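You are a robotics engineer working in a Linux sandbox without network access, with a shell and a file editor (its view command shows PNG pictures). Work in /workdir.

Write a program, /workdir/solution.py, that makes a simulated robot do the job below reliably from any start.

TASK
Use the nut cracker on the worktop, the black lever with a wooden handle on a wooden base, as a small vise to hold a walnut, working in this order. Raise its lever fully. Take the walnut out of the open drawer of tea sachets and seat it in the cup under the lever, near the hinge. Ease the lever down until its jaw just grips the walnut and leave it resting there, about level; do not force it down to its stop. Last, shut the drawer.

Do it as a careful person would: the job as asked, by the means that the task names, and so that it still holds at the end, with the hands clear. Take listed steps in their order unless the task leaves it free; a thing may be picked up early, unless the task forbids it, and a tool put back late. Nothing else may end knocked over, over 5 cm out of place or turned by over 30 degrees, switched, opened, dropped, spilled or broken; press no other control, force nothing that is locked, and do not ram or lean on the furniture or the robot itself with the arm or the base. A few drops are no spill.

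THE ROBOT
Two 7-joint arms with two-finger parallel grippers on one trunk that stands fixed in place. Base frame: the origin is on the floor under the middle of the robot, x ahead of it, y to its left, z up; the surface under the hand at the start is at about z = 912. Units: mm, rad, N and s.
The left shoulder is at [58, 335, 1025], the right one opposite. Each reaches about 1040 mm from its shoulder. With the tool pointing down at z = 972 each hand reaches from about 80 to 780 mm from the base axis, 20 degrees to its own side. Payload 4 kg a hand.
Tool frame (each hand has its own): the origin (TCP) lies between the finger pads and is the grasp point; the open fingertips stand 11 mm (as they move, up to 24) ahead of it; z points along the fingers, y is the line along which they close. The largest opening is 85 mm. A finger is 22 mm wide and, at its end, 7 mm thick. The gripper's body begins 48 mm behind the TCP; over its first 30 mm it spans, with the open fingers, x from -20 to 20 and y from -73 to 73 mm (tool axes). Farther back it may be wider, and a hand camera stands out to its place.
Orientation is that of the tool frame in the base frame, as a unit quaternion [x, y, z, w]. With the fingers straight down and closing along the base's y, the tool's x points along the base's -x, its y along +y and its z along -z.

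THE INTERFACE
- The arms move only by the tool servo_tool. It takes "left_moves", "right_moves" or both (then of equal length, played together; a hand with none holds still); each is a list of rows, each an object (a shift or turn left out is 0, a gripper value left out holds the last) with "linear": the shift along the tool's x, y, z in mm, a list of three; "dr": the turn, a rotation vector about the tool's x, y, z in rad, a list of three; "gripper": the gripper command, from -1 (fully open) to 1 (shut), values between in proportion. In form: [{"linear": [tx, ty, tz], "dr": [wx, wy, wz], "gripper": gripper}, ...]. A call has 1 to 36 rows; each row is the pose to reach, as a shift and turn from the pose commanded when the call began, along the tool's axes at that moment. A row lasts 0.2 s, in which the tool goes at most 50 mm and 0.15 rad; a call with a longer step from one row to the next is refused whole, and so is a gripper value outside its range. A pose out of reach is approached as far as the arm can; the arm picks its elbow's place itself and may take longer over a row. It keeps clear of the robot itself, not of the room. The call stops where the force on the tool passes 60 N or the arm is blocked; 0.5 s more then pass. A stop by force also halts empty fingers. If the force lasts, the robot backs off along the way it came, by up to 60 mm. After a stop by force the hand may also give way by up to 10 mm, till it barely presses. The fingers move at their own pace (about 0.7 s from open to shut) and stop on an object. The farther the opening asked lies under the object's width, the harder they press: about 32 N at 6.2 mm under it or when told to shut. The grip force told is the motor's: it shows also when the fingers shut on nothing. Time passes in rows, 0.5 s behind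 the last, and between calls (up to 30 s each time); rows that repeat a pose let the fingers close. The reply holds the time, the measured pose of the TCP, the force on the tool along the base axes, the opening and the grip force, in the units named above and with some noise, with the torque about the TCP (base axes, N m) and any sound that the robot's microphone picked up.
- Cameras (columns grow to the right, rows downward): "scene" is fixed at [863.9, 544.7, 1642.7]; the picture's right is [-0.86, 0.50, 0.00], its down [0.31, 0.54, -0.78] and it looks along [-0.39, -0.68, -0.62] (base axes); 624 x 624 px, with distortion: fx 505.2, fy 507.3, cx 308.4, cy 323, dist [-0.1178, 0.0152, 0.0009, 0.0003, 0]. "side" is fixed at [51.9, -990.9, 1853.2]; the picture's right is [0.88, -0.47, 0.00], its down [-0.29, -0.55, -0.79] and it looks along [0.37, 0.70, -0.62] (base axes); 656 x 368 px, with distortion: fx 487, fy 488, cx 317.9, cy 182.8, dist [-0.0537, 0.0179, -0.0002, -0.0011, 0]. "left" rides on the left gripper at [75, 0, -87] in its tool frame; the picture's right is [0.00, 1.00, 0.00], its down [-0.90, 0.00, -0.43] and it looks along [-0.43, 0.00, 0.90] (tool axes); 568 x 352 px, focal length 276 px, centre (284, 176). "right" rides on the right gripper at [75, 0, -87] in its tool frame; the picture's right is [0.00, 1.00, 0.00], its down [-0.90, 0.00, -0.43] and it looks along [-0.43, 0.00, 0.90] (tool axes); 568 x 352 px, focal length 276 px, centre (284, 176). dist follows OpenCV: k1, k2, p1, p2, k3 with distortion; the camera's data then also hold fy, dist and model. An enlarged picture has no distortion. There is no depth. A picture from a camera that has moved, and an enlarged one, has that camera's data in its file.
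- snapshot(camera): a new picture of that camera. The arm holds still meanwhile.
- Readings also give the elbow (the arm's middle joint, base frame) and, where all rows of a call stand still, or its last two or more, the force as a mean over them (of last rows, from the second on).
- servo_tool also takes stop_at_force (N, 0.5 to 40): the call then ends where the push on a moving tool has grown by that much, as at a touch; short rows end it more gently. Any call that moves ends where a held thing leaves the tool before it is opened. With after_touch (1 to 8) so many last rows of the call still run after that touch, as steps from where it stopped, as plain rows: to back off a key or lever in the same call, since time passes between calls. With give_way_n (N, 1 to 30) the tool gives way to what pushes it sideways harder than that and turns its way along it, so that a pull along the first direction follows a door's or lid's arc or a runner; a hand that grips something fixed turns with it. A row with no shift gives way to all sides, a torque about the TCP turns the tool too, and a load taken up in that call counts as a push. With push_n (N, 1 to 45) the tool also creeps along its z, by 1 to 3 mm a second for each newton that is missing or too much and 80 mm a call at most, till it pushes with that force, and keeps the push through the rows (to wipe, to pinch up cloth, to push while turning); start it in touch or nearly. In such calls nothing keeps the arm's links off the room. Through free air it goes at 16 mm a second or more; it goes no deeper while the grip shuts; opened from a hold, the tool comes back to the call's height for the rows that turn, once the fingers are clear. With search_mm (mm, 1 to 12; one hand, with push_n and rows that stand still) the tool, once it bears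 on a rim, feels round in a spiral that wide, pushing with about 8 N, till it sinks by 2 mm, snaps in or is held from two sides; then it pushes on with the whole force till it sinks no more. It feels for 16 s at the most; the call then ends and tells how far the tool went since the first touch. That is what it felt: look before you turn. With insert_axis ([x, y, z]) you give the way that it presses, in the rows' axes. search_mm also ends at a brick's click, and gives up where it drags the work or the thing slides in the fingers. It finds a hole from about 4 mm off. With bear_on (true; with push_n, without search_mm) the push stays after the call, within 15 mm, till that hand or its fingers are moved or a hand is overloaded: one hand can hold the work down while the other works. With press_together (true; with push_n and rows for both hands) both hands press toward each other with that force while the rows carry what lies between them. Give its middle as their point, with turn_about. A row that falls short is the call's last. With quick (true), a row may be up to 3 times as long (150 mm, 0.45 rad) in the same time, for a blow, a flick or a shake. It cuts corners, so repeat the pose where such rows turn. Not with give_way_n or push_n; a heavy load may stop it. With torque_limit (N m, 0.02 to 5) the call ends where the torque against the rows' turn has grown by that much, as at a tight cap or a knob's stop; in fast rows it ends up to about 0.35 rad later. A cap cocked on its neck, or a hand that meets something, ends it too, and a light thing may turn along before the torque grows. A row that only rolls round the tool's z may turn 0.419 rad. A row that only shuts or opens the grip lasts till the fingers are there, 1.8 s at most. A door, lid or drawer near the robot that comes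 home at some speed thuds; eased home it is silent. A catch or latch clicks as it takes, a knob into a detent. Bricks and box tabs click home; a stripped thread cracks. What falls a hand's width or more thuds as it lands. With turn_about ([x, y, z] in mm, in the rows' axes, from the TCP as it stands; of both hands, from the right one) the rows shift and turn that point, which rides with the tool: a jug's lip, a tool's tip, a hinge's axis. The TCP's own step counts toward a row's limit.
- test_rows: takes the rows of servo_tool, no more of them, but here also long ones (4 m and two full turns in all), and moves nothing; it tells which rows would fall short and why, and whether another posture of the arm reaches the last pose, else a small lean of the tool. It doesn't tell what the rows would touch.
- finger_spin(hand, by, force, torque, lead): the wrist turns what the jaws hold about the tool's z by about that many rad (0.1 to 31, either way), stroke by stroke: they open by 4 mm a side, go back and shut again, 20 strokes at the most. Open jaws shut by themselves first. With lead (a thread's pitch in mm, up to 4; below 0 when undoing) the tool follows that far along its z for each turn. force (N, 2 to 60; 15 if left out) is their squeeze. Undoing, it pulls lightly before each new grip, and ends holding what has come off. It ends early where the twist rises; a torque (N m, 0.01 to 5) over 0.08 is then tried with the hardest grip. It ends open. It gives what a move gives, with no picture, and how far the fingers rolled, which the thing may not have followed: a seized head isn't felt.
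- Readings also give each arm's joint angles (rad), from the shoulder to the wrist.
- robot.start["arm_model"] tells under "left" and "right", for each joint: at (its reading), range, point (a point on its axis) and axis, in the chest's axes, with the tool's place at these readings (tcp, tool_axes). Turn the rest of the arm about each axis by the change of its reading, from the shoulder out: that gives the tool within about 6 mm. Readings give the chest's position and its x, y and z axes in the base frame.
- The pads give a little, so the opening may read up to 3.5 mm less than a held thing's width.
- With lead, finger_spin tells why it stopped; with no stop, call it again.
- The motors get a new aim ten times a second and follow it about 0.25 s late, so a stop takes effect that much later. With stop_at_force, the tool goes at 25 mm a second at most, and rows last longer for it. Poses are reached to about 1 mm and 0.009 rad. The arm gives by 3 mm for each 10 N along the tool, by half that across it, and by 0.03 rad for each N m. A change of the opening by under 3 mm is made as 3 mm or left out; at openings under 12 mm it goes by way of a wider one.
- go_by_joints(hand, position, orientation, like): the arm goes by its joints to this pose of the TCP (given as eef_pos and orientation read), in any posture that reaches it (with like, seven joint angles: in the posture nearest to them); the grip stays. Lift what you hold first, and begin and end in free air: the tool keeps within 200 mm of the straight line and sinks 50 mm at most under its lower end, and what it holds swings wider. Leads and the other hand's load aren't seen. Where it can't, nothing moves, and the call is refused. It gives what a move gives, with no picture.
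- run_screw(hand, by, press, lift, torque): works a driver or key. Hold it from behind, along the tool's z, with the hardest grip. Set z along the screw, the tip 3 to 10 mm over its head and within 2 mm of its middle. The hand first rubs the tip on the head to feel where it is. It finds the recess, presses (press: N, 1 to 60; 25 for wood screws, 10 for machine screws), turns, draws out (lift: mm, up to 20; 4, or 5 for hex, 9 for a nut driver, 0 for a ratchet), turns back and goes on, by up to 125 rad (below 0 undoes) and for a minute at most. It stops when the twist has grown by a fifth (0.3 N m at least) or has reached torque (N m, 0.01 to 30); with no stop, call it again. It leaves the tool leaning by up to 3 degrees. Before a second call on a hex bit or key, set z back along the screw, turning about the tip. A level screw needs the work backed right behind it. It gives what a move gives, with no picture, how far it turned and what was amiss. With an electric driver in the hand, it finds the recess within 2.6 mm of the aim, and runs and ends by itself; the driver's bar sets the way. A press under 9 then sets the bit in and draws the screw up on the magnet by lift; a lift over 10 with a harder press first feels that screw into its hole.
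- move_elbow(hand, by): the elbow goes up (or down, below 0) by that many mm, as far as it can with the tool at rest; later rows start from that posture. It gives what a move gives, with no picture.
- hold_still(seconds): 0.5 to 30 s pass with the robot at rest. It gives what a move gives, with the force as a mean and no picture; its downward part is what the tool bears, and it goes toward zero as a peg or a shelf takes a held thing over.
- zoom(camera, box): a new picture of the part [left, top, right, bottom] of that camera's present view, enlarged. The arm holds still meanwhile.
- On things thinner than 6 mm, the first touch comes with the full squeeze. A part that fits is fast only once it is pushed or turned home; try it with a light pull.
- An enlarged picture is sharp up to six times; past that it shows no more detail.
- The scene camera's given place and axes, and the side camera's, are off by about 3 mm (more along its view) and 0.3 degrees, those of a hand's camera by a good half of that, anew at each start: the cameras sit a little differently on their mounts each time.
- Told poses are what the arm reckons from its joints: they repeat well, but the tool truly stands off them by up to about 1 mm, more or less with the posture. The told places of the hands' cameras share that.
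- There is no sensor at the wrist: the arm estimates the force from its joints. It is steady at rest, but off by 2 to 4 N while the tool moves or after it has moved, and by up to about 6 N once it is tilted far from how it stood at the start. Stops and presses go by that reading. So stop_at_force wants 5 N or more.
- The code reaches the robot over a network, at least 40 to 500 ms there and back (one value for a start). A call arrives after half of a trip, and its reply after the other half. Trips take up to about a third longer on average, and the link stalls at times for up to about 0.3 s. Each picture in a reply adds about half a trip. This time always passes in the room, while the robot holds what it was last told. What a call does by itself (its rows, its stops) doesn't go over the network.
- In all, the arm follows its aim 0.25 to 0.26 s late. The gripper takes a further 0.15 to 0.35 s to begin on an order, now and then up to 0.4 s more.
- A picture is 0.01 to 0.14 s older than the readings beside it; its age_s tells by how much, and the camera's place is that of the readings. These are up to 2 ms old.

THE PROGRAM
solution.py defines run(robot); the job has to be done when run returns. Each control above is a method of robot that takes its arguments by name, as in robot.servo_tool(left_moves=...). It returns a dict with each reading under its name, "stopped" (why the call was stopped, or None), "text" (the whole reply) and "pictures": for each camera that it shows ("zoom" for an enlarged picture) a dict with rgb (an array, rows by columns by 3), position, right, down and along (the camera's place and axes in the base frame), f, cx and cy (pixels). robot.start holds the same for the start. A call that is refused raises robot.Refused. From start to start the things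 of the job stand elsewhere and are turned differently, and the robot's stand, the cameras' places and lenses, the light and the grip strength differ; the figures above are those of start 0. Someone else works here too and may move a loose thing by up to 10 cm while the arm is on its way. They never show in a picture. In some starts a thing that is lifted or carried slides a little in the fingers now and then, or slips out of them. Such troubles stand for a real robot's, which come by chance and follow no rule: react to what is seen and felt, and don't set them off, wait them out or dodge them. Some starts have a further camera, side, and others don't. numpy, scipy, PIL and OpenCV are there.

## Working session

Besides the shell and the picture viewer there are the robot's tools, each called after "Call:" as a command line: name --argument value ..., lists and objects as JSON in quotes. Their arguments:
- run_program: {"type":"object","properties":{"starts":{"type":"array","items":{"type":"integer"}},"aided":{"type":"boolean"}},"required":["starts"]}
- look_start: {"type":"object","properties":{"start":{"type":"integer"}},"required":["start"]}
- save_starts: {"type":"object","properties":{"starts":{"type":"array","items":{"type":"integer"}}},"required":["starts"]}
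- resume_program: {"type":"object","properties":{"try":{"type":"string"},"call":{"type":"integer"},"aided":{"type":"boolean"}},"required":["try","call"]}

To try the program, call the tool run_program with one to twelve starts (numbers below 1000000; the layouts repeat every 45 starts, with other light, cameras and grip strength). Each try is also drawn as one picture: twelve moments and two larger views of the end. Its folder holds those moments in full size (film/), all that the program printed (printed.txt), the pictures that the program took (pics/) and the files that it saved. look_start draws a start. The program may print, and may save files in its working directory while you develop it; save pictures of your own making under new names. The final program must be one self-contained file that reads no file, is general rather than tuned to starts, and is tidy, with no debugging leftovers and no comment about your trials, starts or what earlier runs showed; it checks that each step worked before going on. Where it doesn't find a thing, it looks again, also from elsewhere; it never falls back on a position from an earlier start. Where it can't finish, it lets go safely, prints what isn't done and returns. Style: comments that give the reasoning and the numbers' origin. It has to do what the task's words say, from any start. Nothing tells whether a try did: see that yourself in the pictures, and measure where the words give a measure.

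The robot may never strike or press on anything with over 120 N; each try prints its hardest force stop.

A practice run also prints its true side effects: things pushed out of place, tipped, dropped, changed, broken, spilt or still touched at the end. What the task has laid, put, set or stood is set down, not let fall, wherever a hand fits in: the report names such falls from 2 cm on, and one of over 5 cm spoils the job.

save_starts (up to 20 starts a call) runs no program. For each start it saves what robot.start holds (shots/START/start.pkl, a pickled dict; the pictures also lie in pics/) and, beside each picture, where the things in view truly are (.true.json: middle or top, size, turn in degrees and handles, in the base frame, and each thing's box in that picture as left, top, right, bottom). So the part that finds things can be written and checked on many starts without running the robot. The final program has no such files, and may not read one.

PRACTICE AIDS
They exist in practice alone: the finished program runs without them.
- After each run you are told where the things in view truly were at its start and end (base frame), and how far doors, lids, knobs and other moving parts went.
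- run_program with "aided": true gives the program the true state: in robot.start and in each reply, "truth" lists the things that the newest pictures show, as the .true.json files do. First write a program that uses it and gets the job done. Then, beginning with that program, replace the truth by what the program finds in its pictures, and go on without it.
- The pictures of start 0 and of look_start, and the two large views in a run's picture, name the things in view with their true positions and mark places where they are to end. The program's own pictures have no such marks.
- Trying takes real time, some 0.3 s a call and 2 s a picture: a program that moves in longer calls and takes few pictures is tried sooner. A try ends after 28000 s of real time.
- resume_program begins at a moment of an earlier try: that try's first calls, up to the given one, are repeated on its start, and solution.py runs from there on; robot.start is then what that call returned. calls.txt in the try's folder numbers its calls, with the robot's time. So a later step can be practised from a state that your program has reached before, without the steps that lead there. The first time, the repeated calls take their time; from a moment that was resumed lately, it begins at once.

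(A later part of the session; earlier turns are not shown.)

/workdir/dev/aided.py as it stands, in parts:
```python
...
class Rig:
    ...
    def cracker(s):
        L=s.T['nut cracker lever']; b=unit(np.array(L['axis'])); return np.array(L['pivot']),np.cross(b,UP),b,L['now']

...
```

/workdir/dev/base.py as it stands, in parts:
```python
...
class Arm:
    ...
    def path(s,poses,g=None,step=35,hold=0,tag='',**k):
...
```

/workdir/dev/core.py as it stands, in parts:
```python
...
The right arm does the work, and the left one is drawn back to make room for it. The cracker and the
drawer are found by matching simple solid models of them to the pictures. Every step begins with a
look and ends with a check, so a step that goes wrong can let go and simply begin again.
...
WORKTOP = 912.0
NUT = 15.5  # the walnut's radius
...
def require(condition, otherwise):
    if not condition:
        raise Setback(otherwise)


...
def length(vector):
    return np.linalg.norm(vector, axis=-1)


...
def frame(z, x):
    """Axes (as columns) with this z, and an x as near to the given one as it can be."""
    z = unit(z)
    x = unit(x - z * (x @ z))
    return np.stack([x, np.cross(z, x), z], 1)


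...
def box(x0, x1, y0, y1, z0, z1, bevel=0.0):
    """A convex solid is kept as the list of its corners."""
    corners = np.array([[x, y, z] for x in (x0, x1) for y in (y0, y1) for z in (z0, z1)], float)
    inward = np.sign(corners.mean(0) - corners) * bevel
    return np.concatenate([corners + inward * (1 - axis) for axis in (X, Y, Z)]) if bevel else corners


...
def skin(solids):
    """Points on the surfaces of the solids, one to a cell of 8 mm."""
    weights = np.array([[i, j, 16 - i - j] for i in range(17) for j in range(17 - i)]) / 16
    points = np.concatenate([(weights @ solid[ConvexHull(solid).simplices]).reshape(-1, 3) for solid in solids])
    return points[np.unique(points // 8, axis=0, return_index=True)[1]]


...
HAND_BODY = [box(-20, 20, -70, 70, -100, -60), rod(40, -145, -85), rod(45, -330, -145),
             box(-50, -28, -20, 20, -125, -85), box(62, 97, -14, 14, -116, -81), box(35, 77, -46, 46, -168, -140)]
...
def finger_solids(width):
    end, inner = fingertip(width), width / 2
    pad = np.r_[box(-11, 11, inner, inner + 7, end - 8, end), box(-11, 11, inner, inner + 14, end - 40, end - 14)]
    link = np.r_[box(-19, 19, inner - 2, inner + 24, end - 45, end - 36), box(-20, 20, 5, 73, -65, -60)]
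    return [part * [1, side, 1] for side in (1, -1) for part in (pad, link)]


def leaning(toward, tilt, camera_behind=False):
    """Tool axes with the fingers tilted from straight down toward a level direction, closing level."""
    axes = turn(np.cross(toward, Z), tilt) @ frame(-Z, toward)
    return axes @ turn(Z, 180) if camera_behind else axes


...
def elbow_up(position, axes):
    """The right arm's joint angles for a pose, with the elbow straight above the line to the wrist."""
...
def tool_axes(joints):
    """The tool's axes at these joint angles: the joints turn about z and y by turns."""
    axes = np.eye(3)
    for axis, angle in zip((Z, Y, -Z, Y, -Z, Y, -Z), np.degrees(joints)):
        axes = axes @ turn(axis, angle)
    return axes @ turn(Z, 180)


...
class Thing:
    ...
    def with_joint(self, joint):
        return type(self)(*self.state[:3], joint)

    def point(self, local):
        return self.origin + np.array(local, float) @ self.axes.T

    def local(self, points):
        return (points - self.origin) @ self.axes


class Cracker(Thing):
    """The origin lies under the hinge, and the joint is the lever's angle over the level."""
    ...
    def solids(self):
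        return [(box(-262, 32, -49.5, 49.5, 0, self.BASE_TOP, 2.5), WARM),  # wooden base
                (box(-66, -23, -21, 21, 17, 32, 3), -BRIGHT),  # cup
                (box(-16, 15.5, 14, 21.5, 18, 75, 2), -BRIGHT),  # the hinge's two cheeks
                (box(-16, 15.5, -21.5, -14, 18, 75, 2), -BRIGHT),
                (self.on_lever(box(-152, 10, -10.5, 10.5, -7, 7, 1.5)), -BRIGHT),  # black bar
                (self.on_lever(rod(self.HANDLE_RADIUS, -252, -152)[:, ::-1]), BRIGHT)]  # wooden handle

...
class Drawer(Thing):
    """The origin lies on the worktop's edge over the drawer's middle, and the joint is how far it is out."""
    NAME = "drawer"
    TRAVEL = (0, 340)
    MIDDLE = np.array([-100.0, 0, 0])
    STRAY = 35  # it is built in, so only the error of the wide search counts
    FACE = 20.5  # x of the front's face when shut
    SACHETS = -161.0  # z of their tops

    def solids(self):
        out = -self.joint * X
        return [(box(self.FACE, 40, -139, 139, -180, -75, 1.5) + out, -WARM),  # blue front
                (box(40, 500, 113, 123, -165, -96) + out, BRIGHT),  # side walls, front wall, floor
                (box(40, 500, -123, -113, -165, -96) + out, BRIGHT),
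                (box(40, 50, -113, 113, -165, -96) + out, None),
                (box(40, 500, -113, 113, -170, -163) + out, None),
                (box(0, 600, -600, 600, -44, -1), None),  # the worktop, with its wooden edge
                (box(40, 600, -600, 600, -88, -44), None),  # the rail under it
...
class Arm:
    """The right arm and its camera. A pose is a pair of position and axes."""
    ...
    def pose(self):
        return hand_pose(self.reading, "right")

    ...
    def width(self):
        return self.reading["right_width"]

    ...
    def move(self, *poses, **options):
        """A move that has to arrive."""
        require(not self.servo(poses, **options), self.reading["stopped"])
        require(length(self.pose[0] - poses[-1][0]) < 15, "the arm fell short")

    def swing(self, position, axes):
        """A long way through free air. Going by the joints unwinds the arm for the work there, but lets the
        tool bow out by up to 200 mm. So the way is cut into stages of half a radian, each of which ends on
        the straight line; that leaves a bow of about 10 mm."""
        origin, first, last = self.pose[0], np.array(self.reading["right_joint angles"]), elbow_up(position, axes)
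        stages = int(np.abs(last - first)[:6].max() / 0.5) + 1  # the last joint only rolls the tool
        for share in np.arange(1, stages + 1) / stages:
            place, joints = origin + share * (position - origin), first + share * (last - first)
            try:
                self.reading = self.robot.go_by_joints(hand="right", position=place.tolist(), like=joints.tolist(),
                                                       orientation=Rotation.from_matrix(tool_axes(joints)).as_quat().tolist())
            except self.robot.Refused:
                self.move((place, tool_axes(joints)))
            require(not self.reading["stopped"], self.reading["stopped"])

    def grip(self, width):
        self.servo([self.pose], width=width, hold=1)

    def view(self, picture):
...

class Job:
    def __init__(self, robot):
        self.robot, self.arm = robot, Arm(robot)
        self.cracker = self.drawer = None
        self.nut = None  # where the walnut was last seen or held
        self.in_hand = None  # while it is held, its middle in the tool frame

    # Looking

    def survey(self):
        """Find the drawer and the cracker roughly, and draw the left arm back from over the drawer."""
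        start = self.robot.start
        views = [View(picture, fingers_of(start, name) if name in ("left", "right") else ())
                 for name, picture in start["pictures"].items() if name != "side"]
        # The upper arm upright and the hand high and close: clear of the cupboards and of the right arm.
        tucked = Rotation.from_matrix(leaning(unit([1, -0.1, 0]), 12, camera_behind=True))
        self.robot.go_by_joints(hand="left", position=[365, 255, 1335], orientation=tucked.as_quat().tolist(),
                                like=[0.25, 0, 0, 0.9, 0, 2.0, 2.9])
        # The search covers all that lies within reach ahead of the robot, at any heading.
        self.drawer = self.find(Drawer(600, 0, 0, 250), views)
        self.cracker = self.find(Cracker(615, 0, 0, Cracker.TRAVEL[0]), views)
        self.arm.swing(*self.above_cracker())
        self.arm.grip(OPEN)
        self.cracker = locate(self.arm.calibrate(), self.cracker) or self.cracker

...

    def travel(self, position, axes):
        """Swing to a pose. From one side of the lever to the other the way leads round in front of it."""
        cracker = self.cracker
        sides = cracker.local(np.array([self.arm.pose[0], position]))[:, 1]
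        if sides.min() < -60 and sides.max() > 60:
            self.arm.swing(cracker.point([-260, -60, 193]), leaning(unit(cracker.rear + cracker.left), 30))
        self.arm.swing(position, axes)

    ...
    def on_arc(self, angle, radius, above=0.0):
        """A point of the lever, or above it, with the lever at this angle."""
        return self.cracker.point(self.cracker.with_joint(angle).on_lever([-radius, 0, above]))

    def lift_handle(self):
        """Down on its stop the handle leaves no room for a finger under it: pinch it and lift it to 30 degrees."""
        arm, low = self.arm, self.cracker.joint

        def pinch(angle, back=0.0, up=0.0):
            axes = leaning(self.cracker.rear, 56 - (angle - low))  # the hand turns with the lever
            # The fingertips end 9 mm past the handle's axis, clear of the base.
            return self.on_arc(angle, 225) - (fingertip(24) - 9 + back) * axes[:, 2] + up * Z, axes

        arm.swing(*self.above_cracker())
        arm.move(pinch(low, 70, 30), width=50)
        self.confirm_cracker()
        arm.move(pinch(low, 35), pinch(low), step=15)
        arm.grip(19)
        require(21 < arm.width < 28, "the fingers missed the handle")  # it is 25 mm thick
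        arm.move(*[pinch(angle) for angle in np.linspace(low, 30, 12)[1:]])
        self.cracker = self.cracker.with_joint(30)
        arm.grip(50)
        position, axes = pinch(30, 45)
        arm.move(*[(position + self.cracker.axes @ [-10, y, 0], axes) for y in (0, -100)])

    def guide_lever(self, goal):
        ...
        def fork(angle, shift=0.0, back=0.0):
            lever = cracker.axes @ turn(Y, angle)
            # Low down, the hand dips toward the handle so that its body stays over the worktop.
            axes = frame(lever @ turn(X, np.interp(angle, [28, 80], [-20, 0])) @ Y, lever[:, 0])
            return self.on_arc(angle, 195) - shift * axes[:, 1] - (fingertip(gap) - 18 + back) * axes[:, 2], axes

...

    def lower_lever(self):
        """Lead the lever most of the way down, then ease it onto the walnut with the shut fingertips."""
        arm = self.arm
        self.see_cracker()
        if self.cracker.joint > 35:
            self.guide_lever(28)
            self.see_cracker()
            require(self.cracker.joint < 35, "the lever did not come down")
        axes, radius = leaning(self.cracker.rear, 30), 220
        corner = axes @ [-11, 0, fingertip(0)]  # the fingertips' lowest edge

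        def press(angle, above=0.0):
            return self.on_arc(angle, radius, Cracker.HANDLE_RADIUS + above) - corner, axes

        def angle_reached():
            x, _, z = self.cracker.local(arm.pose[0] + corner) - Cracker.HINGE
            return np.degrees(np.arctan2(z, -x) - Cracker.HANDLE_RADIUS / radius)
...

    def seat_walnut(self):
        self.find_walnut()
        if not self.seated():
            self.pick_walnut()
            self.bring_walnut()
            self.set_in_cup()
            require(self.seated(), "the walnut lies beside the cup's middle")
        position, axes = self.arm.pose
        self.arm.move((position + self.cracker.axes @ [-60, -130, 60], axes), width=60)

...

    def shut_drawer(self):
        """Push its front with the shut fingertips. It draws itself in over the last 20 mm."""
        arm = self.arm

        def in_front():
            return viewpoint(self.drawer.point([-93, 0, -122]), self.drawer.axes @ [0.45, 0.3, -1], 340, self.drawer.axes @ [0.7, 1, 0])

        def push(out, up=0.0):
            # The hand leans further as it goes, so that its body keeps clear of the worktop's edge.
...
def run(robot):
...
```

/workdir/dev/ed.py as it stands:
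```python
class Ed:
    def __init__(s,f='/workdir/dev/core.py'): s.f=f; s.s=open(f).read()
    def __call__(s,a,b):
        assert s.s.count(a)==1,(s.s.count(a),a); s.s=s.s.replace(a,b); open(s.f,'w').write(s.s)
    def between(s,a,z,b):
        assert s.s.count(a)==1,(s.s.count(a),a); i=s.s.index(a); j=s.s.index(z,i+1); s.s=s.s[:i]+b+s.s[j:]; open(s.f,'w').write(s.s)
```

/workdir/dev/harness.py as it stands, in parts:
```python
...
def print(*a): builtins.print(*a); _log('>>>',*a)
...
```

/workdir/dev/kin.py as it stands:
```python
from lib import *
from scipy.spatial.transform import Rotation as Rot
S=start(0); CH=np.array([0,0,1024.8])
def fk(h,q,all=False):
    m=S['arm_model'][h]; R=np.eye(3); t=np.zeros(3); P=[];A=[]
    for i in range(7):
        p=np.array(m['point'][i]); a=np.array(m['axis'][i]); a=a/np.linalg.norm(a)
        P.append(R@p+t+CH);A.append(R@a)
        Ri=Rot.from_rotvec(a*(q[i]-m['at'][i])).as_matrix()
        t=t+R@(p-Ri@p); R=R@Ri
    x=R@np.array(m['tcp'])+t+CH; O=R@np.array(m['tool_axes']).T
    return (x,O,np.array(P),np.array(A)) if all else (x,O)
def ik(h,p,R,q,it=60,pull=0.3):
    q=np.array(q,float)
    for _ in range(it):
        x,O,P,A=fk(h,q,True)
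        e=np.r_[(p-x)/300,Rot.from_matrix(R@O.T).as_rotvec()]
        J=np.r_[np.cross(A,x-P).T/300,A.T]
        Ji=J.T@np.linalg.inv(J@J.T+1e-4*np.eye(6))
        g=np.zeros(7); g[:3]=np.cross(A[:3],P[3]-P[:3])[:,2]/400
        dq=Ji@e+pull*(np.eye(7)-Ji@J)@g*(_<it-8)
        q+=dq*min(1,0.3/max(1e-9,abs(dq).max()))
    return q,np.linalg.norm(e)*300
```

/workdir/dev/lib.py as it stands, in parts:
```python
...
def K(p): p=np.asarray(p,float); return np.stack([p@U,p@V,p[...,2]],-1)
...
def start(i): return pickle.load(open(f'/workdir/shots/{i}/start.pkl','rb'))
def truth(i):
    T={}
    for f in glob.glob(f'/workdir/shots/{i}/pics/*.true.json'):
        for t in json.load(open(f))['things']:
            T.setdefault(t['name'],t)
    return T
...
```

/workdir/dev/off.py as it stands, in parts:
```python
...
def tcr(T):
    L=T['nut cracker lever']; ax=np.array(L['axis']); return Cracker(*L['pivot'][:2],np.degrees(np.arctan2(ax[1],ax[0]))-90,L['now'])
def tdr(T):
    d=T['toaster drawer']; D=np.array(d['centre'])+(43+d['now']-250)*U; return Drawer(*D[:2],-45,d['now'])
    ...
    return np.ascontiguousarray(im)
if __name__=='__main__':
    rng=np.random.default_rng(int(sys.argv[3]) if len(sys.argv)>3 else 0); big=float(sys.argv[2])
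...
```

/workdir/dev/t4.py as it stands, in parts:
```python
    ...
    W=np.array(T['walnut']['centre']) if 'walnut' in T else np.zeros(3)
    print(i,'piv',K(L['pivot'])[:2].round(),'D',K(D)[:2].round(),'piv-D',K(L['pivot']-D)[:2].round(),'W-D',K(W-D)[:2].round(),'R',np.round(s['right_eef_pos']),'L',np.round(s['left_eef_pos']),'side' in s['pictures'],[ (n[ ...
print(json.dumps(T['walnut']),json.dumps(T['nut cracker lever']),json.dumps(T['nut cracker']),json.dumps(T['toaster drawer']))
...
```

```bash
cd /workdir; cat > dev/sim.py <<'E'
"""kinematic dry run of core.py with true positions; prints least clearances"""
import sys,traceback; sys.path.insert(0,'dev')
import numpy as np, core as C
from core import *
from lib import start,truth,K
from off import tcr,tdr
from kin import fk,ik
from multiprocessing import Pool
LIM=np.array(start(0)['arm_model']['right']['range'])
def prism(pts,z0,z1): return np.array([[x,y,z] for x,y in pts for z in(z0,z1)],float)
FIX={'cupboard':box(298,620,-445,700,331,1100),'toaster':prism([(301,-84),(357,-168),(590,-30),(520,60)],0,185),
 'micro':prism([(299,40),(60,402),(400,620),(620,250)],0,262),'tall':box(-900,-388,60,700,-900,1200),'tap':box(350,600,-1100,-1010,0,330),'wall':box(590,700,-1500,700,0,1200)}
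def hull(p): return np.unique(ConvexHull(p).equations.round(6),axis=0)
def dist(P,H): return (P@H[:,:3].T+H[:,3]).max(1)
SK={}
def hand(w):
    w=round(w/5)*5
    if w not in SK:
        s=skin(finger_solids(w)+HAND_BODY); SK[w]=s[(np.arange(len(s))%3==0)|(s[:,2]>-30)]
    return SK[w]
def who(): return '.'.join([f.name for f in traceback.extract_stack() if hasattr(Job,f.name)][-2:])
class Fake:
    class Refused(Exception): pass
    def __init__(s,i,dc=(0,0,0),nut=None):
        s.start=dict(start(i)); T=truth(i); s.dr=tdr(T); s.cr=tcr(T); s.nut=np.array(T['walnut']['centre'])
        s.cr=Cracker(*(s.cr.origin+s.dr.axes@[dc[0],dc[1],0])[:2],s.cr.state[2]+dc[2],-6)
        s.q=np.array(s.start['right_joint angles']); s.w=85; s.res={}; s.fix={n:hull(s.dr.point(p)) for n,p in FIX.items()}; s.notes=[]; s.n=0; s.drop=nut; s.log=[]
        s.start['pictures']={}
    def reading(s,stopped=None):
        p,R=fk('right',s.q); s.n+=1; s.log.append((who(),K(p).round().tolist(),s.q.round(1).tolist()))
        return {'right_eef_pos':p,'right_orientation':Rotation.from_matrix(R).as_quat(),'right_width':s.w,'right_joint angles':s.q.copy(),'stopped':stopped}
    def check(s,q,kind):
        p,R,P,A=fk('right',q,True); w=who(); H=p+hand(s.w)@R.T
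        L=np.concatenate([np.linspace(P[1],P[3],8),np.linspace(P[3],P[5],8)])
        obs=dict(s.fix); cr=s.cr.with_joint(s.job.cracker.joint if s.job.cracker else -6)
        if kind=='go' or any(k in w for k in('let_go','shut_drawer')) or w=='seat_walnut':
            for k,(sol,_) in enumerate(cr.solids()):
                if k in(0,4,5): obs['cracker%d'%k]=hull(cr.point(sol))
        if kind=='go':
            for k,(sol,_) in enumerate(s.dr.with_joint(s.job.drawer.joint).solids()):
                if k in(0,1,2,5): obs['drawer%d'%k]=hull(s.dr.point(sol))
        for n,h in obs.items():
            d=min(dist(H,h).min(),dist(L,h).min()-50); n=n.rstrip('0123456789')
            if d<s.res.get((n,w,kind),1e9): s.res[n,w,kind]=d
        m=min((q-LIM[:,0]).min(),(LIM[:,1]-q).min())
        if m<0.03: s.notes.append(f'limit {w} {np.argmin(np.minimum(q-LIM[:,0],LIM[:,1]-q))}')
    def go_by_joints(s,hand,position,orientation,like):
        if hand=='left': return s.reading()
        q,e=ik('right',np.array(position),Rotation.from_quat(orientation).as_matrix(),like,it=25,pull=0)
        if e>2: s.notes.append(f'go short {who()} {e:.0f}')
        if np.abs(q-s.q).max()>2.6: s.notes.append(f'big step {who()} {(q-s.q).round(1)}')
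        for t in np.linspace(0,1,int(np.abs(q-s.q).max()/0.12)+2)[1:]: s.check(s.q+t*(q-s.q),'go')
        s.q=q; return s.reading()
    def servo_tool(s,right_moves,stop_at_force=None):
        p,R=fk('right',s.q); w=who(); j=s.job; last=p
        for r in right_moves:
            if 'gripper' in r:
                g=(1-r['gripper'])/2*85; s.w=25 if g<20 and 'lift_handle' in w else 32 if 20<g<23 else g
            t=p+R@r['linear']; O=R@Rotation.from_rotvec(r['dr']).as_matrix()
            if stop_at_force and 'lower_lever' in w and (t+O@[-11,0,24])[2]<WORKTOP+63+12.6-2: return s.reading('touch')
            if stop_at_force and 'shut_drawer' in w and s.dr.local(t+O[:,2]*24)[0]>13.5: return s.reading('touch')
            s.q,e=ik('right',t,O,s.q,it=5,pull=0)
            if e>3: s.notes.append(f'short {w} {e:.0f}')
            if length(t-last)>12 or r is right_moves[-1]: s.check(s.q,'se'); last=t
        if j.in_hand is not None:
            p,R=fk('right',s.q); s.nut=p+R@j.in_hand
            if s.drop is not None and s.nut[2]>WORKTOP: s.nut=s.dr.point([*s.drop,NUT]); s.drop=None; s.w=20
        return s.reading()
def dry(arg):
    R=Fake(*arg); init=Job.__init__
    class J(Job):
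        def __init__(s,r): init(s,r); R.job=s
        def find(s,guess,views=()): return R.cr.with_joint(guess.joint) if isinstance(guess,Cracker) else R.dr
        def check_hold(s): pass
        def see_walnut(s,around,radius,least):
            if np.abs(around-R.nut)[:2].max()<radius and (around[2]<WORKTOP)==(R.nut[2]<WORKTOP): s.nut=R.nut.copy(); return True
    C.Job=J; Arm.look=Arm.calibrate=lambda s,*a:None
    C.locate=lambda v,g,j=None: R.cr.with_joint(g.joint) if isinstance(g,Cracker) else g
    C.print=lambda t: R.notes.append(t[:70]) if not t.startswith('Done') else None
    C.run(R); C.Job=Job
    return arg,R.res,sorted(set(R.notes)),R.n,R.log
def report(args,thr=40):
    out=Pool().map(dry,args); W={}
    for a,res,notes,n,log in out:
        for k,d in res.items(): W.setdefault(k,[]).append((d,a))
        if notes: print(a,notes[:4])
    for k,v in sorted(W.items()):
        v.sort(key=lambda x:x[0])
        if v[0][0]<thr: print(k,sum(d<0 for d,_ in v),' '.join(f"{d:.0f}@{a[0] if len(a)==1 else a}" for d,a in v[:4]))
    print('calls',np.mean([o[3] for o in out])); return out
if __name__=='__main__':
    report([(i,) for i in range(45)])
E
nproc; export OMP_NUM_THREADS=1; time python3 dev/sim.py
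```

```text
2
(0,) ['big step see_drawer.travel [-0.1 -0.  -0.2  0.2  0.3 -0.1 -3. ]', 'limit __init__.survey 5']
(1,) ['big step see_drawer.travel [-0.1 -0.1 -0.2  0.2  0.3 -0.2 -3. ]']
(2,) ['big step see_drawer.travel [-0.1 -0.1 -0.2  0.2  0.3 -0.2 -3. ]']
(3,) ['big step see_drawer.travel [-0.1 -0.1 -0.2  0.2  0.3 -0.2 -3. ]', 'limit __init__.survey 5']
(4,) ['big step see_drawer.travel [-0.1 -0.  -0.2  0.2  0.4 -0.1 -3.1]', 'limit __init__.survey 5']
(5,) ['big step see_drawer.travel [-0.1 -0.1 -0.2  0.2  0.3 -0.2 -3. ]', 'limit __init__.survey 5']
(6,) ['big step see_drawer.travel [-0.1 -0.1 -0.2  0.2  0.3 -0.2 -3. ]', 'limit __init__.survey 5']
(7,) ['big step see_drawer.travel [-0.1 -0.  -0.2  0.2  0.4 -0.1 -3.1]', 'limit __init__.survey 5']
(8,) ['big step see_drawer.travel [-0.1 -0.1 -0.2  0.2  0.3 -0.2 -3. ]', 'limit __init__.survey 5']
(9,) ['big step see_drawer.travel [-0.1 -0.1 -0.2  0.2  0.3 -0.2 -3. ]', 'limit __init__.survey 5']
(10,) ['big step see_drawer.travel [-0.1 -0.1 -0.2  0.2  0.3 -0.2 -3. ]', 'limit __init__.survey 5']
(11,) ['big step see_drawer.travel [-0.1 -0.1 -0.2  0.2  0.3 -0.2 -3. ]', 'limit __init__.survey 5']
(12,) ['big step see_drawer.travel [-0.1 -0.1 -0.2  0.2  0.3 -0.2 -3. ]', 'limit __init__.survey 5']
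(13,) ['big step see_drawer.travel [-0.1 -0.1 -0.2  0.2  0.3 -0.2 -3. ]', 'limit __init__.survey 5']
(14,) ['big step see_drawer.travel [-0.1 -0.1 -0.2  0.2  0.3 -0.2 -3. ]', 'limit __init__.survey 5']
(15,) ['big step see_drawer.travel [-0.1 -0.1 -0.2  0.2  0.3 -0.2 -3. ]', 'limit __init__.survey 5']
(16,) ['big step see_drawer.travel [-0.1 -0.1 -0.2  0.2  0.3 -0.2 -3. ]', 'limit __init__.survey 5']
(17,) ['big step see_drawer.travel [-0.1 -0.1 -0.2  0.2  0.3 -0.2 -3. ]', 'limit __init__.survey 5']
(18,) ['big step see_drawer.travel [-0.1 -0.1 -0.2  0.2  0.3 -0.2 -3. ]', 'limit __init__.survey 5']
(19,) ['big step see_drawer.travel [-0.1 -0.1 -0.2  0.2  0.3 -0.2 -3. ]']
(20,) ['big step see_drawer.travel [-0.1 -0.1 -0.2  0.2  0.3 -0.2 -3. ]', 'limit __init__.survey 5']
(21,) ['big step see_drawer.travel [-0.1 -0.  -0.2  0.2  0.4 -0.1 -3.1]', 'limit __init__.survey 5']
(22,) ['big step see_drawer.travel [-0.1 -0.1 -0.2  0.2  0.3 -0.2 -3. ]', 'limit __init__.survey 5']
(23,) ['big step see_drawer.travel [-0.1 -0.1 -0.2  0.2  0.3 -0.2 -3. ]']
(24,) ['big step see_drawer.travel [-0.1 -0.  -0.2  0.2  0.4 -0.1 -3.1]']
(25,) ['big step see_drawer.travel [-0.1 -0.1 -0.2  0.2  0.3 -0.2 -3. ]', 'limit __init__.survey 5']
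(26,) ['big step see_drawer.travel [-0.1 -0.1 -0.2  0.2  0.3 -0.2 -3. ]', 'limit __init__.survey 5', 'short __init__.seat_walnut 3']
(27,) ['big step see_drawer.travel [-0.1 -0.1 -0.2  0.2  0.3 -0.2 -3. ]', 'limit __init__.survey 5']
(28,) ['big step see_drawer.travel [-0.1 -0.1 -0.2  0.2  0.3 -0.2 -3. ]', 'limit __init__.survey 5']
(29,) ['big step see_drawer.travel [-0.1 -0.  -0.2  0.2  0.4 -0.1 -3.1]', 'limit __init__.survey 5']
(30,) ['big step see_drawer.travel [-0.1 -0.1 -0.2  0.2  0.3 -0.2 -3. ]', 'limit __init__.survey 5']
(31,) ['big step see_drawer.travel [-0.1 -0.1 -0.2  0.2  0.3 -0.2 -3. ]', 'limit __init__.survey 5']
(32,) ['big step see_drawer.travel [-0.1 -0.1 -0.2  0.2  0.3 -0.2 -3. ]', 'limit __init__.survey 5']
(33,) ['big step see_drawer.travel [-0.1 -0.1 -0.2  0.2  0.3 -0.2 -3. ]', 'limit __init__.survey 5']
(34,) ['big step see_drawer.travel [-0.1 -0.1 -0.2  0.2  0.3 -0.2 -3. ]', 'limit __init__.survey 5']
(35,) ['big step see_drawer.travel [-0.1 -0.  -0.2  0.2  0.4 -0.1 -3.1]', 'limit __init__.survey 5']
(36,) ['big step see_drawer.travel [-0.1 -0.1 -0.2  0.2  0.3 -0.2 -3. ]', 'limit __init__.survey 5']
(37,) ['big step see_drawer.travel [-0.1 -0.  -0.2  0.2  0.4 -0.1 -3.1]', 'limit __init__.survey 5']
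(38,) ['big step see_drawer.travel [-0.1 -0.1 -0.2  0.2  0.3 -0.2 -3. ]', 'limit __init__.survey 5']
(39,) ['big step see_drawer.travel [-0.1 -0.  -0.2  0.2  0.3 -0.1 -3. ]', 'limit __init__.survey 5']
(40,) ['big step see_drawer.travel [-0.1 -0.  -0.2  0.2  0.3 -0.1 -3. ]', 'limit __init__.survey 5']
(41,) ['big step see_drawer.travel [-0.1 -0.1 -0.2  0.2  0.3 -0.2 -3. ]', 'limit __init__.survey 5']
(42,) ['big step see_drawer.travel [-0.1 -0.  -0.2  0.2  0.4 -0.1 -3.1]', 'limit __init__.survey 5']
(43,) ['big step see_drawer.travel [-0.1 -0.1 -0.2  0.2  0.3 -0.2 -3. ]']
(44,) ['big step see_drawer.travel [-0.1 -0.1 -0.2  0.2  0.3 -0.2 -3. ]', 'limit __init__.survey 5']
('cupboard', '__init__.lower_lever', 'go') 0 26@1 26@2 26@6 27@28
('cupboard', '__init__.lower_lever', 'se') 0 1@17 25@9 42@22 49@16
('cupboard', '__init__.seat_walnut', 'se') 0 24@17 32@9 39@22 44@16
('cupboard', 'lower_lever.guide_lever', 'se') 0 14@7 14@1 14@28 14@6
('cupboard', 'raise_lever.guide_lever', 'se') 0 30@7 30@42 30@35 30@1
('cupboard', 'raise_lever.lift_handle', 'go') 7 -26@17 -24@9 -12@22 -11@33
('cupboard', 'raise_lever.lift_handle', 'se') 0 12@17 29@9 43@22 50@16
('cupboard', 'seat_walnut.set_in_cup', 'se') 0 39@17 44@9 53@22 57@16
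('cupboard', 'see_cracker.travel', 'go') 7 -25@17 -23@9 -12@22 -10@33
('cupboard', 'see_drawer.travel', 'go') 0 25@17 32@28 34@1 35@9
calls 102.0
real	1m2.448s
user	1m54.801s
sys	0m0.879s
```

```bash
cd /workdir; python3 - <<'E'
import sys; sys.path.insert(0,'dev')
from ed import Ed
rep=Ed()
rep.between('    def swing(self, position, axes):','            require(not self.reading["stopped"], self.reading["stopped"])','''    def swing(self, position, axes):
        """A long way through free air. Going by the joints unwinds the arm for the work there, but lets the
        tool bow out by up to 200 mm. So the way is cut into stages of half a radian, each of which ends on
        the straight line; that leaves a bow of about 10 mm."""
        origin, turned = self.pose
        first, last = np.array(self.reading["right_joint angles"]), elbow_up(position, axes)
        stages = int(np.abs(last - first)[:6].max() / 0.5) + 1  # the last joint only rolls the tool
        for share in np.arange(1, stages + 1) / stages:
            place, joints = origin + share * (position - origin), first + share * (last - first)
            # The fingers turn the shortest way, so a leaning hand stays leant back from the wall cupboard.
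            # The roll comes from the joints, which keeps it within the wrist's range.
            between = frame(turned[:, 2] + share * (axes - turned)[:, 2], tool_axes(joints)[:, 0])
            try:
                self.reading = self.robot.go_by_joints(hand="right", position=place.tolist(), like=joints.tolist(),
                                                       orientation=Rotation.from_matrix(between).as_quat().tolist())
            except self.robot.Refused:
                self.move((place, between))
''')
rep('leaning(self.cracker.rear, 56 - (angle - low))','leaning(self.cracker.rear, 66 - (angle - low))')
rep('self.on_arc(angle, 195)','self.on_arc(angle, 180)')
rep('axes, radius = leaning(self.cracker.rear, 30), 220','axes, radius = leaning(self.cracker.rear, 42), 230')
s=open('dev/sim.py').read()
s=s.replace("if np.abs(q-s.q).max()>2.6:","if np.abs(q-s.q)[:6].max()>1.2 or abs(q-s.q)[6]>3.3:")
s=s.replace("        s.q=q; return s.reading()","        a,b,m=fk('right',s.q)[0],fk('right',q)[0],fk('right',(q+s.q)/2)[0]; k=('bow',who(),'go'); s.res[k]=min(s.res.get(k,99),60-length(m-(a+b)/2))\n        s.q=q; return s.reading()")
s=s.replace("if m<0.03: s.notes","if m<0.03 and s.n>3: s.notes").replace("if hasattr(Job,f.name)]","if hasattr(Job,f.name) and f.name!='__init__']")
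open('dev/sim.py','w').write(s)
E
export OMP_NUM_THREADS=1; python3 dev/sim.py
```

```text
(0,) ['big step raise_lever.lift_handle [ 0.3  0.  -0.2 -0.1  1.2  0.1 -1.1]']
(1,) ['big step raise_lever.lift_handle [ 0.4 -0.   0.1 -0.1  1.7 -0.1 -1.7]', 'big step see_cracker.travel [-0.2  0.   0.1 -0.  -1.5  0.3  1.6]', 'big step see_cracker.travel [-0.2  0.1  0.2  0.  -1.5  0.2  1.6]', 'big step see_cracker.travel [-0.4  0.  -0.1  0.1 -1.7  0.1  1.7]']
(2,) ['big step raise_lever.lift_handle [ 0.2 -0.  -0.1 -0.1  1.5 -0.2 -1.6]', 'big step see_cracker.travel [-0.2  0.   0.1  0.1 -1.5  0.2  1.6]', 'big step see_cracker.travel [-0.4  0.  -0.   0.  -1.4  0.1  1.4]']
(3,) ['big step raise_lever.lift_handle [ 0.3  0.  -0.1 -0.1  1.3  0.1 -1.2]', 'big step see_cracker.travel [-0.3 -0.   0.1  0.1 -1.3 -0.1  1.2]']
(4,) ['big step see_cracker.travel [-1.7 -0.9 -2.1 -0.1  0.8 -0.4 -1. ]']
(5,) ['big step raise_lever.lift_handle [ 0.3 -0.  -0.1 -0.1  1.3  0.1 -1.2]', 'big step see_cracker.travel [-0.3  0.   0.1  0.1 -1.3 -0.1  1.2]', 'big step see_cracker.travel [-1.5 -0.4 -1.7 -0.   0.3 -0.  -0.4]']
(6,) ['big step raise_lever.lift_handle [ 0.3 -0.  -0.  -0.1  1.7 -0.1 -1.7]', 'big step see_cracker.travel [-0.1  0.1  0.2  0.  -1.4  0.2  1.5]', 'big step see_cracker.travel [-0.3  0.   0.   0.1 -1.7  0.1  1.7]', 'big step see_cracker.travel [-0.5  0.  -0.   0.  -1.7  0.   1.7]']
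(7,) ['big step see_cracker.travel [-0.2  0.   0.1  0.1 -1.3 -0.2  1.2]']
(10,) ['big step see_cracker.travel [-1.6 -0.9 -2.2  0.   1.   0.1 -1.2]']
(12,) ['big step see_cracker.travel [-2.  -0.6 -2.1 -0.   0.2 -0.1 -0.3]']
(13,) ['big step raise_lever.lift_handle [ 0.3 -0.  -0.1 -0.1  1.2  0.  -1.1]', 'big step see_cracker.travel [-0.3  0.   0.1  0.1 -1.2 -0.   1.1]']
(14,) ['big step raise_lever.lift_handle [ 0.3  0.  -0.1 -0.1  1.3  0.1 -1.2]', 'big step see_cracker.travel [-0.3 -0.   0.1  0.1 -1.3 -0.1  1.2]']
(16,) ['big step raise_lever.lift_handle [ 0.4 -0.  -0.  -0.1  1.2 -0.  -1.1]', 'big step see_cracker.travel [-0.4  0.   0.   0.1 -1.2  0.   1.1]']
(18,) ['big step raise_lever.lift_handle [ 0.3 -0.  -0.1 -0.1  1.3  0.  -1.2]', 'big step see_cracker.travel [-0.3  0.   0.1  0.1 -1.2 -0.   1.2]']
(19,) ['big step raise_lever.lift_handle [ 0.2 -0.  -0.2 -0.1  1.4 -0.2 -1.5]', 'big step see_cracker.travel [-0.2  0.   0.2  0.1 -1.4  0.2  1.5]', 'big step see_cracker.travel [-0.4  0.   0.   0.  -1.3  0.1  1.3]']
(20,) ['big step see_cracker.travel [ 0.   0.   0.4 -0.  -1.3  0.1  1.3]', 'big step see_cracker.travel [-2.3 -0.9 -2.5 -0.   0.8 -0.  -1.1]']
(21,) ['big step raise_lever.lift_handle [ 0.3  0.  -0.1 -0.1  1.3  0.2 -1.2]', 'big step see_cracker.travel [-0.3 -0.   0.1  0.1 -1.3 -0.2  1.2]']
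(23,) ['big step raise_lever.lift_handle [ 0.2 -0.  -0.2 -0.1  1.4 -0.2 -1.4]', 'big step see_cracker.travel [-0.2  0.   0.2  0.1 -1.4  0.2  1.4]', 'big step see_cracker.travel [-2.  -0.6 -2.1 -0.   0.4 -0.1 -0.4]']
(25,) ['big step raise_lever.lift_handle [ 0.3  0.  -0.2 -0.1  1.2  0.1 -1.2]', 'big step see_cracker.travel [-0.3 -0.   0.2  0.1 -1.2 -0.1  1.2]']
(26,) ['big step raise_lever.lift_handle [ 0.3  0.  -0.1 -0.1  1.3  0.1 -1.2]', 'big step see_cracker.travel [-0.3 -0.   0.1  0.1 -1.3 -0.1  1.2]', 'big step see_cracker.travel [-1.1 -0.5 -1.3  0.   0.6  0.1 -0.6]', 'short seat_walnut 3']
(27,) ['big step raise_lever.lift_handle [ 0.2 -0.  -0.2 -0.1  1.4 -0.2 -1.5]', 'big step see_cracker.travel [-0.2  0.   0.2  0.1 -1.4  0.2  1.5]', 'big step see_cracker.travel [-0.4  0.   0.   0.  -1.3  0.1  1.3]']
(28,) ['big step raise_lever.lift_handle [ 0.4 -0.   0.1 -0.1  1.7 -0.1 -1.7]', 'big step see_cracker.travel [-0.2  0.   0.2  0.1 -1.6  0.2  1.6]', 'big step see_cracker.travel [-0.4  0.  -0.1  0.1 -1.7  0.1  1.7]', 'big step see_cracker.travel [-0.5 -0.  -0.1  0.  -1.4 -0.   1.4]']
(29,) ['big step raise_lever.lift_handle [ 0.3  0.  -0.1 -0.1  1.2  0.2 -1.1]', 'big step see_cracker.travel [-0.2  0.   0.2  0.  -1.2 -0.   1.2]', 'big step see_cracker.travel [-0.3 -0.   0.1  0.1 -1.2 -0.2  1.1]']
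(31,) ['big step see_cracker.travel [-0.  -0.   0.3 -0.  -1.4  0.   1.4]', 'big step see_cracker.travel [-1.9 -0.6 -2.1  0.   0.7 -0.  -0.9]']
(32,) ['big step raise_lever.lift_handle [ 0.2 -0.  -0.2 -0.1  1.4 -0.2 -1.5]', 'big step see_cracker.travel [-0.2  0.   0.2  0.1 -1.4  0.2  1.5]', 'big step see_cracker.travel [-0.4  0.   0.   0.  -1.4  0.1  1.4]']
(33,) ['big step raise_lever.lift_handle [ 0.4 -0.  -0.  -0.1  1.2  0.  -1.1]', 'big step see_cracker.travel [-0.3  0.1  0.1 -0.1 -1.7  0.2  1.6]', 'big step see_cracker.travel [-0.4  0.   0.   0.1 -1.2 -0.   1.1]', 'big step see_cracker.travel [-1.2 -0.5 -1.3 -0.   0.8  0.  -0.9]']
(34,) ['big step see_cracker.travel [-1.9 -1.  -2.3 -0.   1.   0.2 -1.3]']
(35,) ['big step see_cracker.travel [-0.2  0.   0.2  0.1 -1.3 -0.1  1.2]']
(37,) ['big step see_cracker.travel [-1.7 -0.4 -1.8 -0.1  0.5  0.  -0.7]']
(39,) ['big step see_cracker.travel [-1.7 -1.  -2.3 -0.   1.  -0.2 -1.3]']
(40,) ['big step raise_lever.lift_handle [ 0.3  0.1 -0.1 -0.1  1.2  0.2 -1.1]', 'big step see_cracker.travel [-0.3 -0.1  0.2  0.1 -1.2 -0.2  1.1]']
(41,) ['big step see_cracker.travel [-1.9 -1.  -2.4 -0.1  0.9 -0.4 -1.2]']
(42,) ['big step see_cracker.travel [-0.2  0.   0.1  0.1 -1.3 -0.2  1.2]']
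(43,) ['big step raise_lever.lift_handle [ 0.2 -0.  -0.2 -0.1  1.3 -0.3 -1.4]', 'big step see_cracker.travel [-0.2  0.   0.2  0.1 -1.3  0.3  1.3]']
(44,) ['big step raise_lever.lift_handle [ 0.3 -0.  -0.1 -0.1  1.3  0.  -1.2]', 'big step see_cracker.travel [-0.3  0.   0.1  0.1 -1.3 -0.   1.2]']
('bow', 'lower_lever', 'go') 0 26@10 27@20 27@41 27@15
('bow', 'raise_lever.lift_handle', 'go') 0 15@41 15@8 15@15 15@39
('bow', 'see_cracker.travel', 'go') 14 -116@41 -108@20 -103@34 -101@39
('bow', 'see_drawer.travel', 'go') 0 29@44 29@5 29@3 29@26
('bow', 'survey', 'go') 0 22@1 24@2 27@19 31@23
('cupboard', 'lower_lever.guide_lever', 'se') 0 16@28 16@1 17@6 18@2
('cupboard', 'raise_lever.guide_lever', 'se') 0 37@0 37@11 37@23 37@28
('cupboard', 'raise_lever.lift_handle', 'go') 0 25@17 40@9 40@22 46@16
('cupboard', 'raise_lever.lift_handle', 'se') 0 24@17 48@9 65@22 72@16
('cupboard', 'seat_walnut', 'se') 0 24@17 32@9 39@22 44@16
('cupboard', 'seat_walnut.set_in_cup', 'se') 0 39@17 44@9 53@22 57@16
('cupboard', 'see_cracker.travel', 'go') 0 23@2 25@19 25@27 25@32
('drawer', 'see_cracker.travel', 'go') 0 2@20 12@34 23@39 27@4
calls 103.46666666666667
```

```bash
cd /workdir; python3 - <<'E'
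import sys; sys.path.insert(0,'dev')
from ed import Ed
rep=Ed()
rep.between('    def swing(self, position, axes):','            require(not self.reading["stopped"], self.reading["stopped"])','''    def swing(self, position, axes, detour):
        """A long way through free air. Going by the joints unwinds the arm for the work there, but lets the
        tool bow out by up to 200 mm. So the way is cut into stages of half a radian, each of which ends on
        the straight line, or where detour() puts it instead; that leaves a bow of about 10 mm."""
        origin, first, last = self.pose[0], np.array(self.reading["right_joint angles"]), elbow_up(position, axes)
        stages = int(np.abs(last - first)[:6].max() / 0.5) + 1  # the last joint only rolls the tool
        for share in np.arange(1, stages + 1) / stages:
            joints = first + share * (last - first)
            between = tool_axes(joints)
            place = detour(origin + share * (position - origin), between)
            try:
                self.reading = self.robot.go_by_joints(hand="right", position=place.tolist(), like=joints.tolist(),
                                                       orientation=Rotation.from_matrix(between).as_quat().tolist())
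            except self.robot.Refused:
                self.move((place, between))
''')
rep('''    SACHETS = -161.0  # z of their tops
''','''    SACHETS = -161.0  # z of their tops
    CUPBOARD = np.array([298, -445, 331])  # the lower front right corner of the wall cupboard over the worktop
''')
rep('''    def travel(self, position, axes):''','''    def clear_of_cupboard(self, position, axes):
        """The position, drawn forward till the hand keeps 35 mm from the wall cupboard. The limit slants away
        under and beside the cupboard, so that the way from one stage to the next cannot cut its corner."""
        if self.drawer is None:
            return position
        x, y, z = (self.drawer.local(position + skin(HAND_BODY) @ axes.T) - Drawer.CUPBOARD + 35).T
        return position - max(0, (x + 2 * np.minimum(y, z).clip(None, 0)).max()) * self.drawer.rear

    def swing(self, position, axes):
        self.arm.swing(position, axes, self.clear_of_cupboard)

    def travel(self, position, axes):''')
s=rep.s
i=s.index('class Job:'); t=s[i:].replace('self.arm.swing(','self.swing(').replace('arm.swing(','self.swing(').replace('self.swing(position, axes, self.clear','self.arm.swing(position, axes, self.clear')
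open('dev/core.py','w').write(s[:i]+t)
s=open('dev/sim.py').read()
s=s.replace("and f.name!='__init__']","and f.name not in('__init__','swing')]")
open('dev/sim.py','w').write(s)
E
grep -n "swing(" dev/core.py; export OMP_NUM_THREADS=1; python3 dev/sim.py | cut -c1-200
```

```text
532:    def swing(self, position, axes, detour):
602:        self.swing(*self.above_cracker())
612:                self.swing(SHOULDER + 280 * ahead + 260 * Z, leaning(ahead, 0, camera_behind=True))
628:    def swing(self, position, axes):
629:        self.arm.swing(position, axes, self.clear_of_cupboard)
636:            self.swing(cracker.point([-260, -60, 193]), leaning(unit(cracker.rear + cracker.left), 30))
637:        self.swing(position, axes)
690:        self.swing(*self.above_cracker())
752:        self.swing(press(angle, 25)[0] - 130 * self.cracker.left, axes)
971:        self.swing(*push(max(out + 45, 120), up=130))  # 45 mm clears the handle on the way down
(26,) ['short seat_walnut 3']
('bow', 'see_cracker.travel', 'go') 0 26@25 37@28 37@1 38@6
('bow', 'see_drawer.travel', 'go') 0 38@25 38@20 38@10 38@14
('bow', 'survey', 'go') 0 25@2 25@19 38@1 40@23
('cupboard', 'lower_lever', 'go') 0 30@42 30@7 30@2 33@6
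('cupboard', 'lower_lever.guide_lever', 'se') 0 16@28 16@1 17@6 18@35
('cupboard', 'raise_lever.guide_lever', 'se') 0 37@21 37@27 37@31 37@32
('cupboard', 'raise_lever.lift_handle', 'go') 0 21@39 21@2 22@0 23@17
('cupboard', 'raise_lever.lift_handle', 'se') 0 24@17 48@9 65@22 72@16
('cupboard', 'seat_walnut', 'se') 0 24@17 32@9 39@22 44@16
('cupboard', 'seat_walnut.set_in_cup', 'se') 0 39@17 44@9 53@22 57@16
('cupboard', 'see_cracker.travel', 'go') 0 22@2 23@0 23@39 23@25
('cupboard', 'see_drawer.travel', 'go') 0 32@28 34@1 35@6 38@17
calls 103.46666666666667
```

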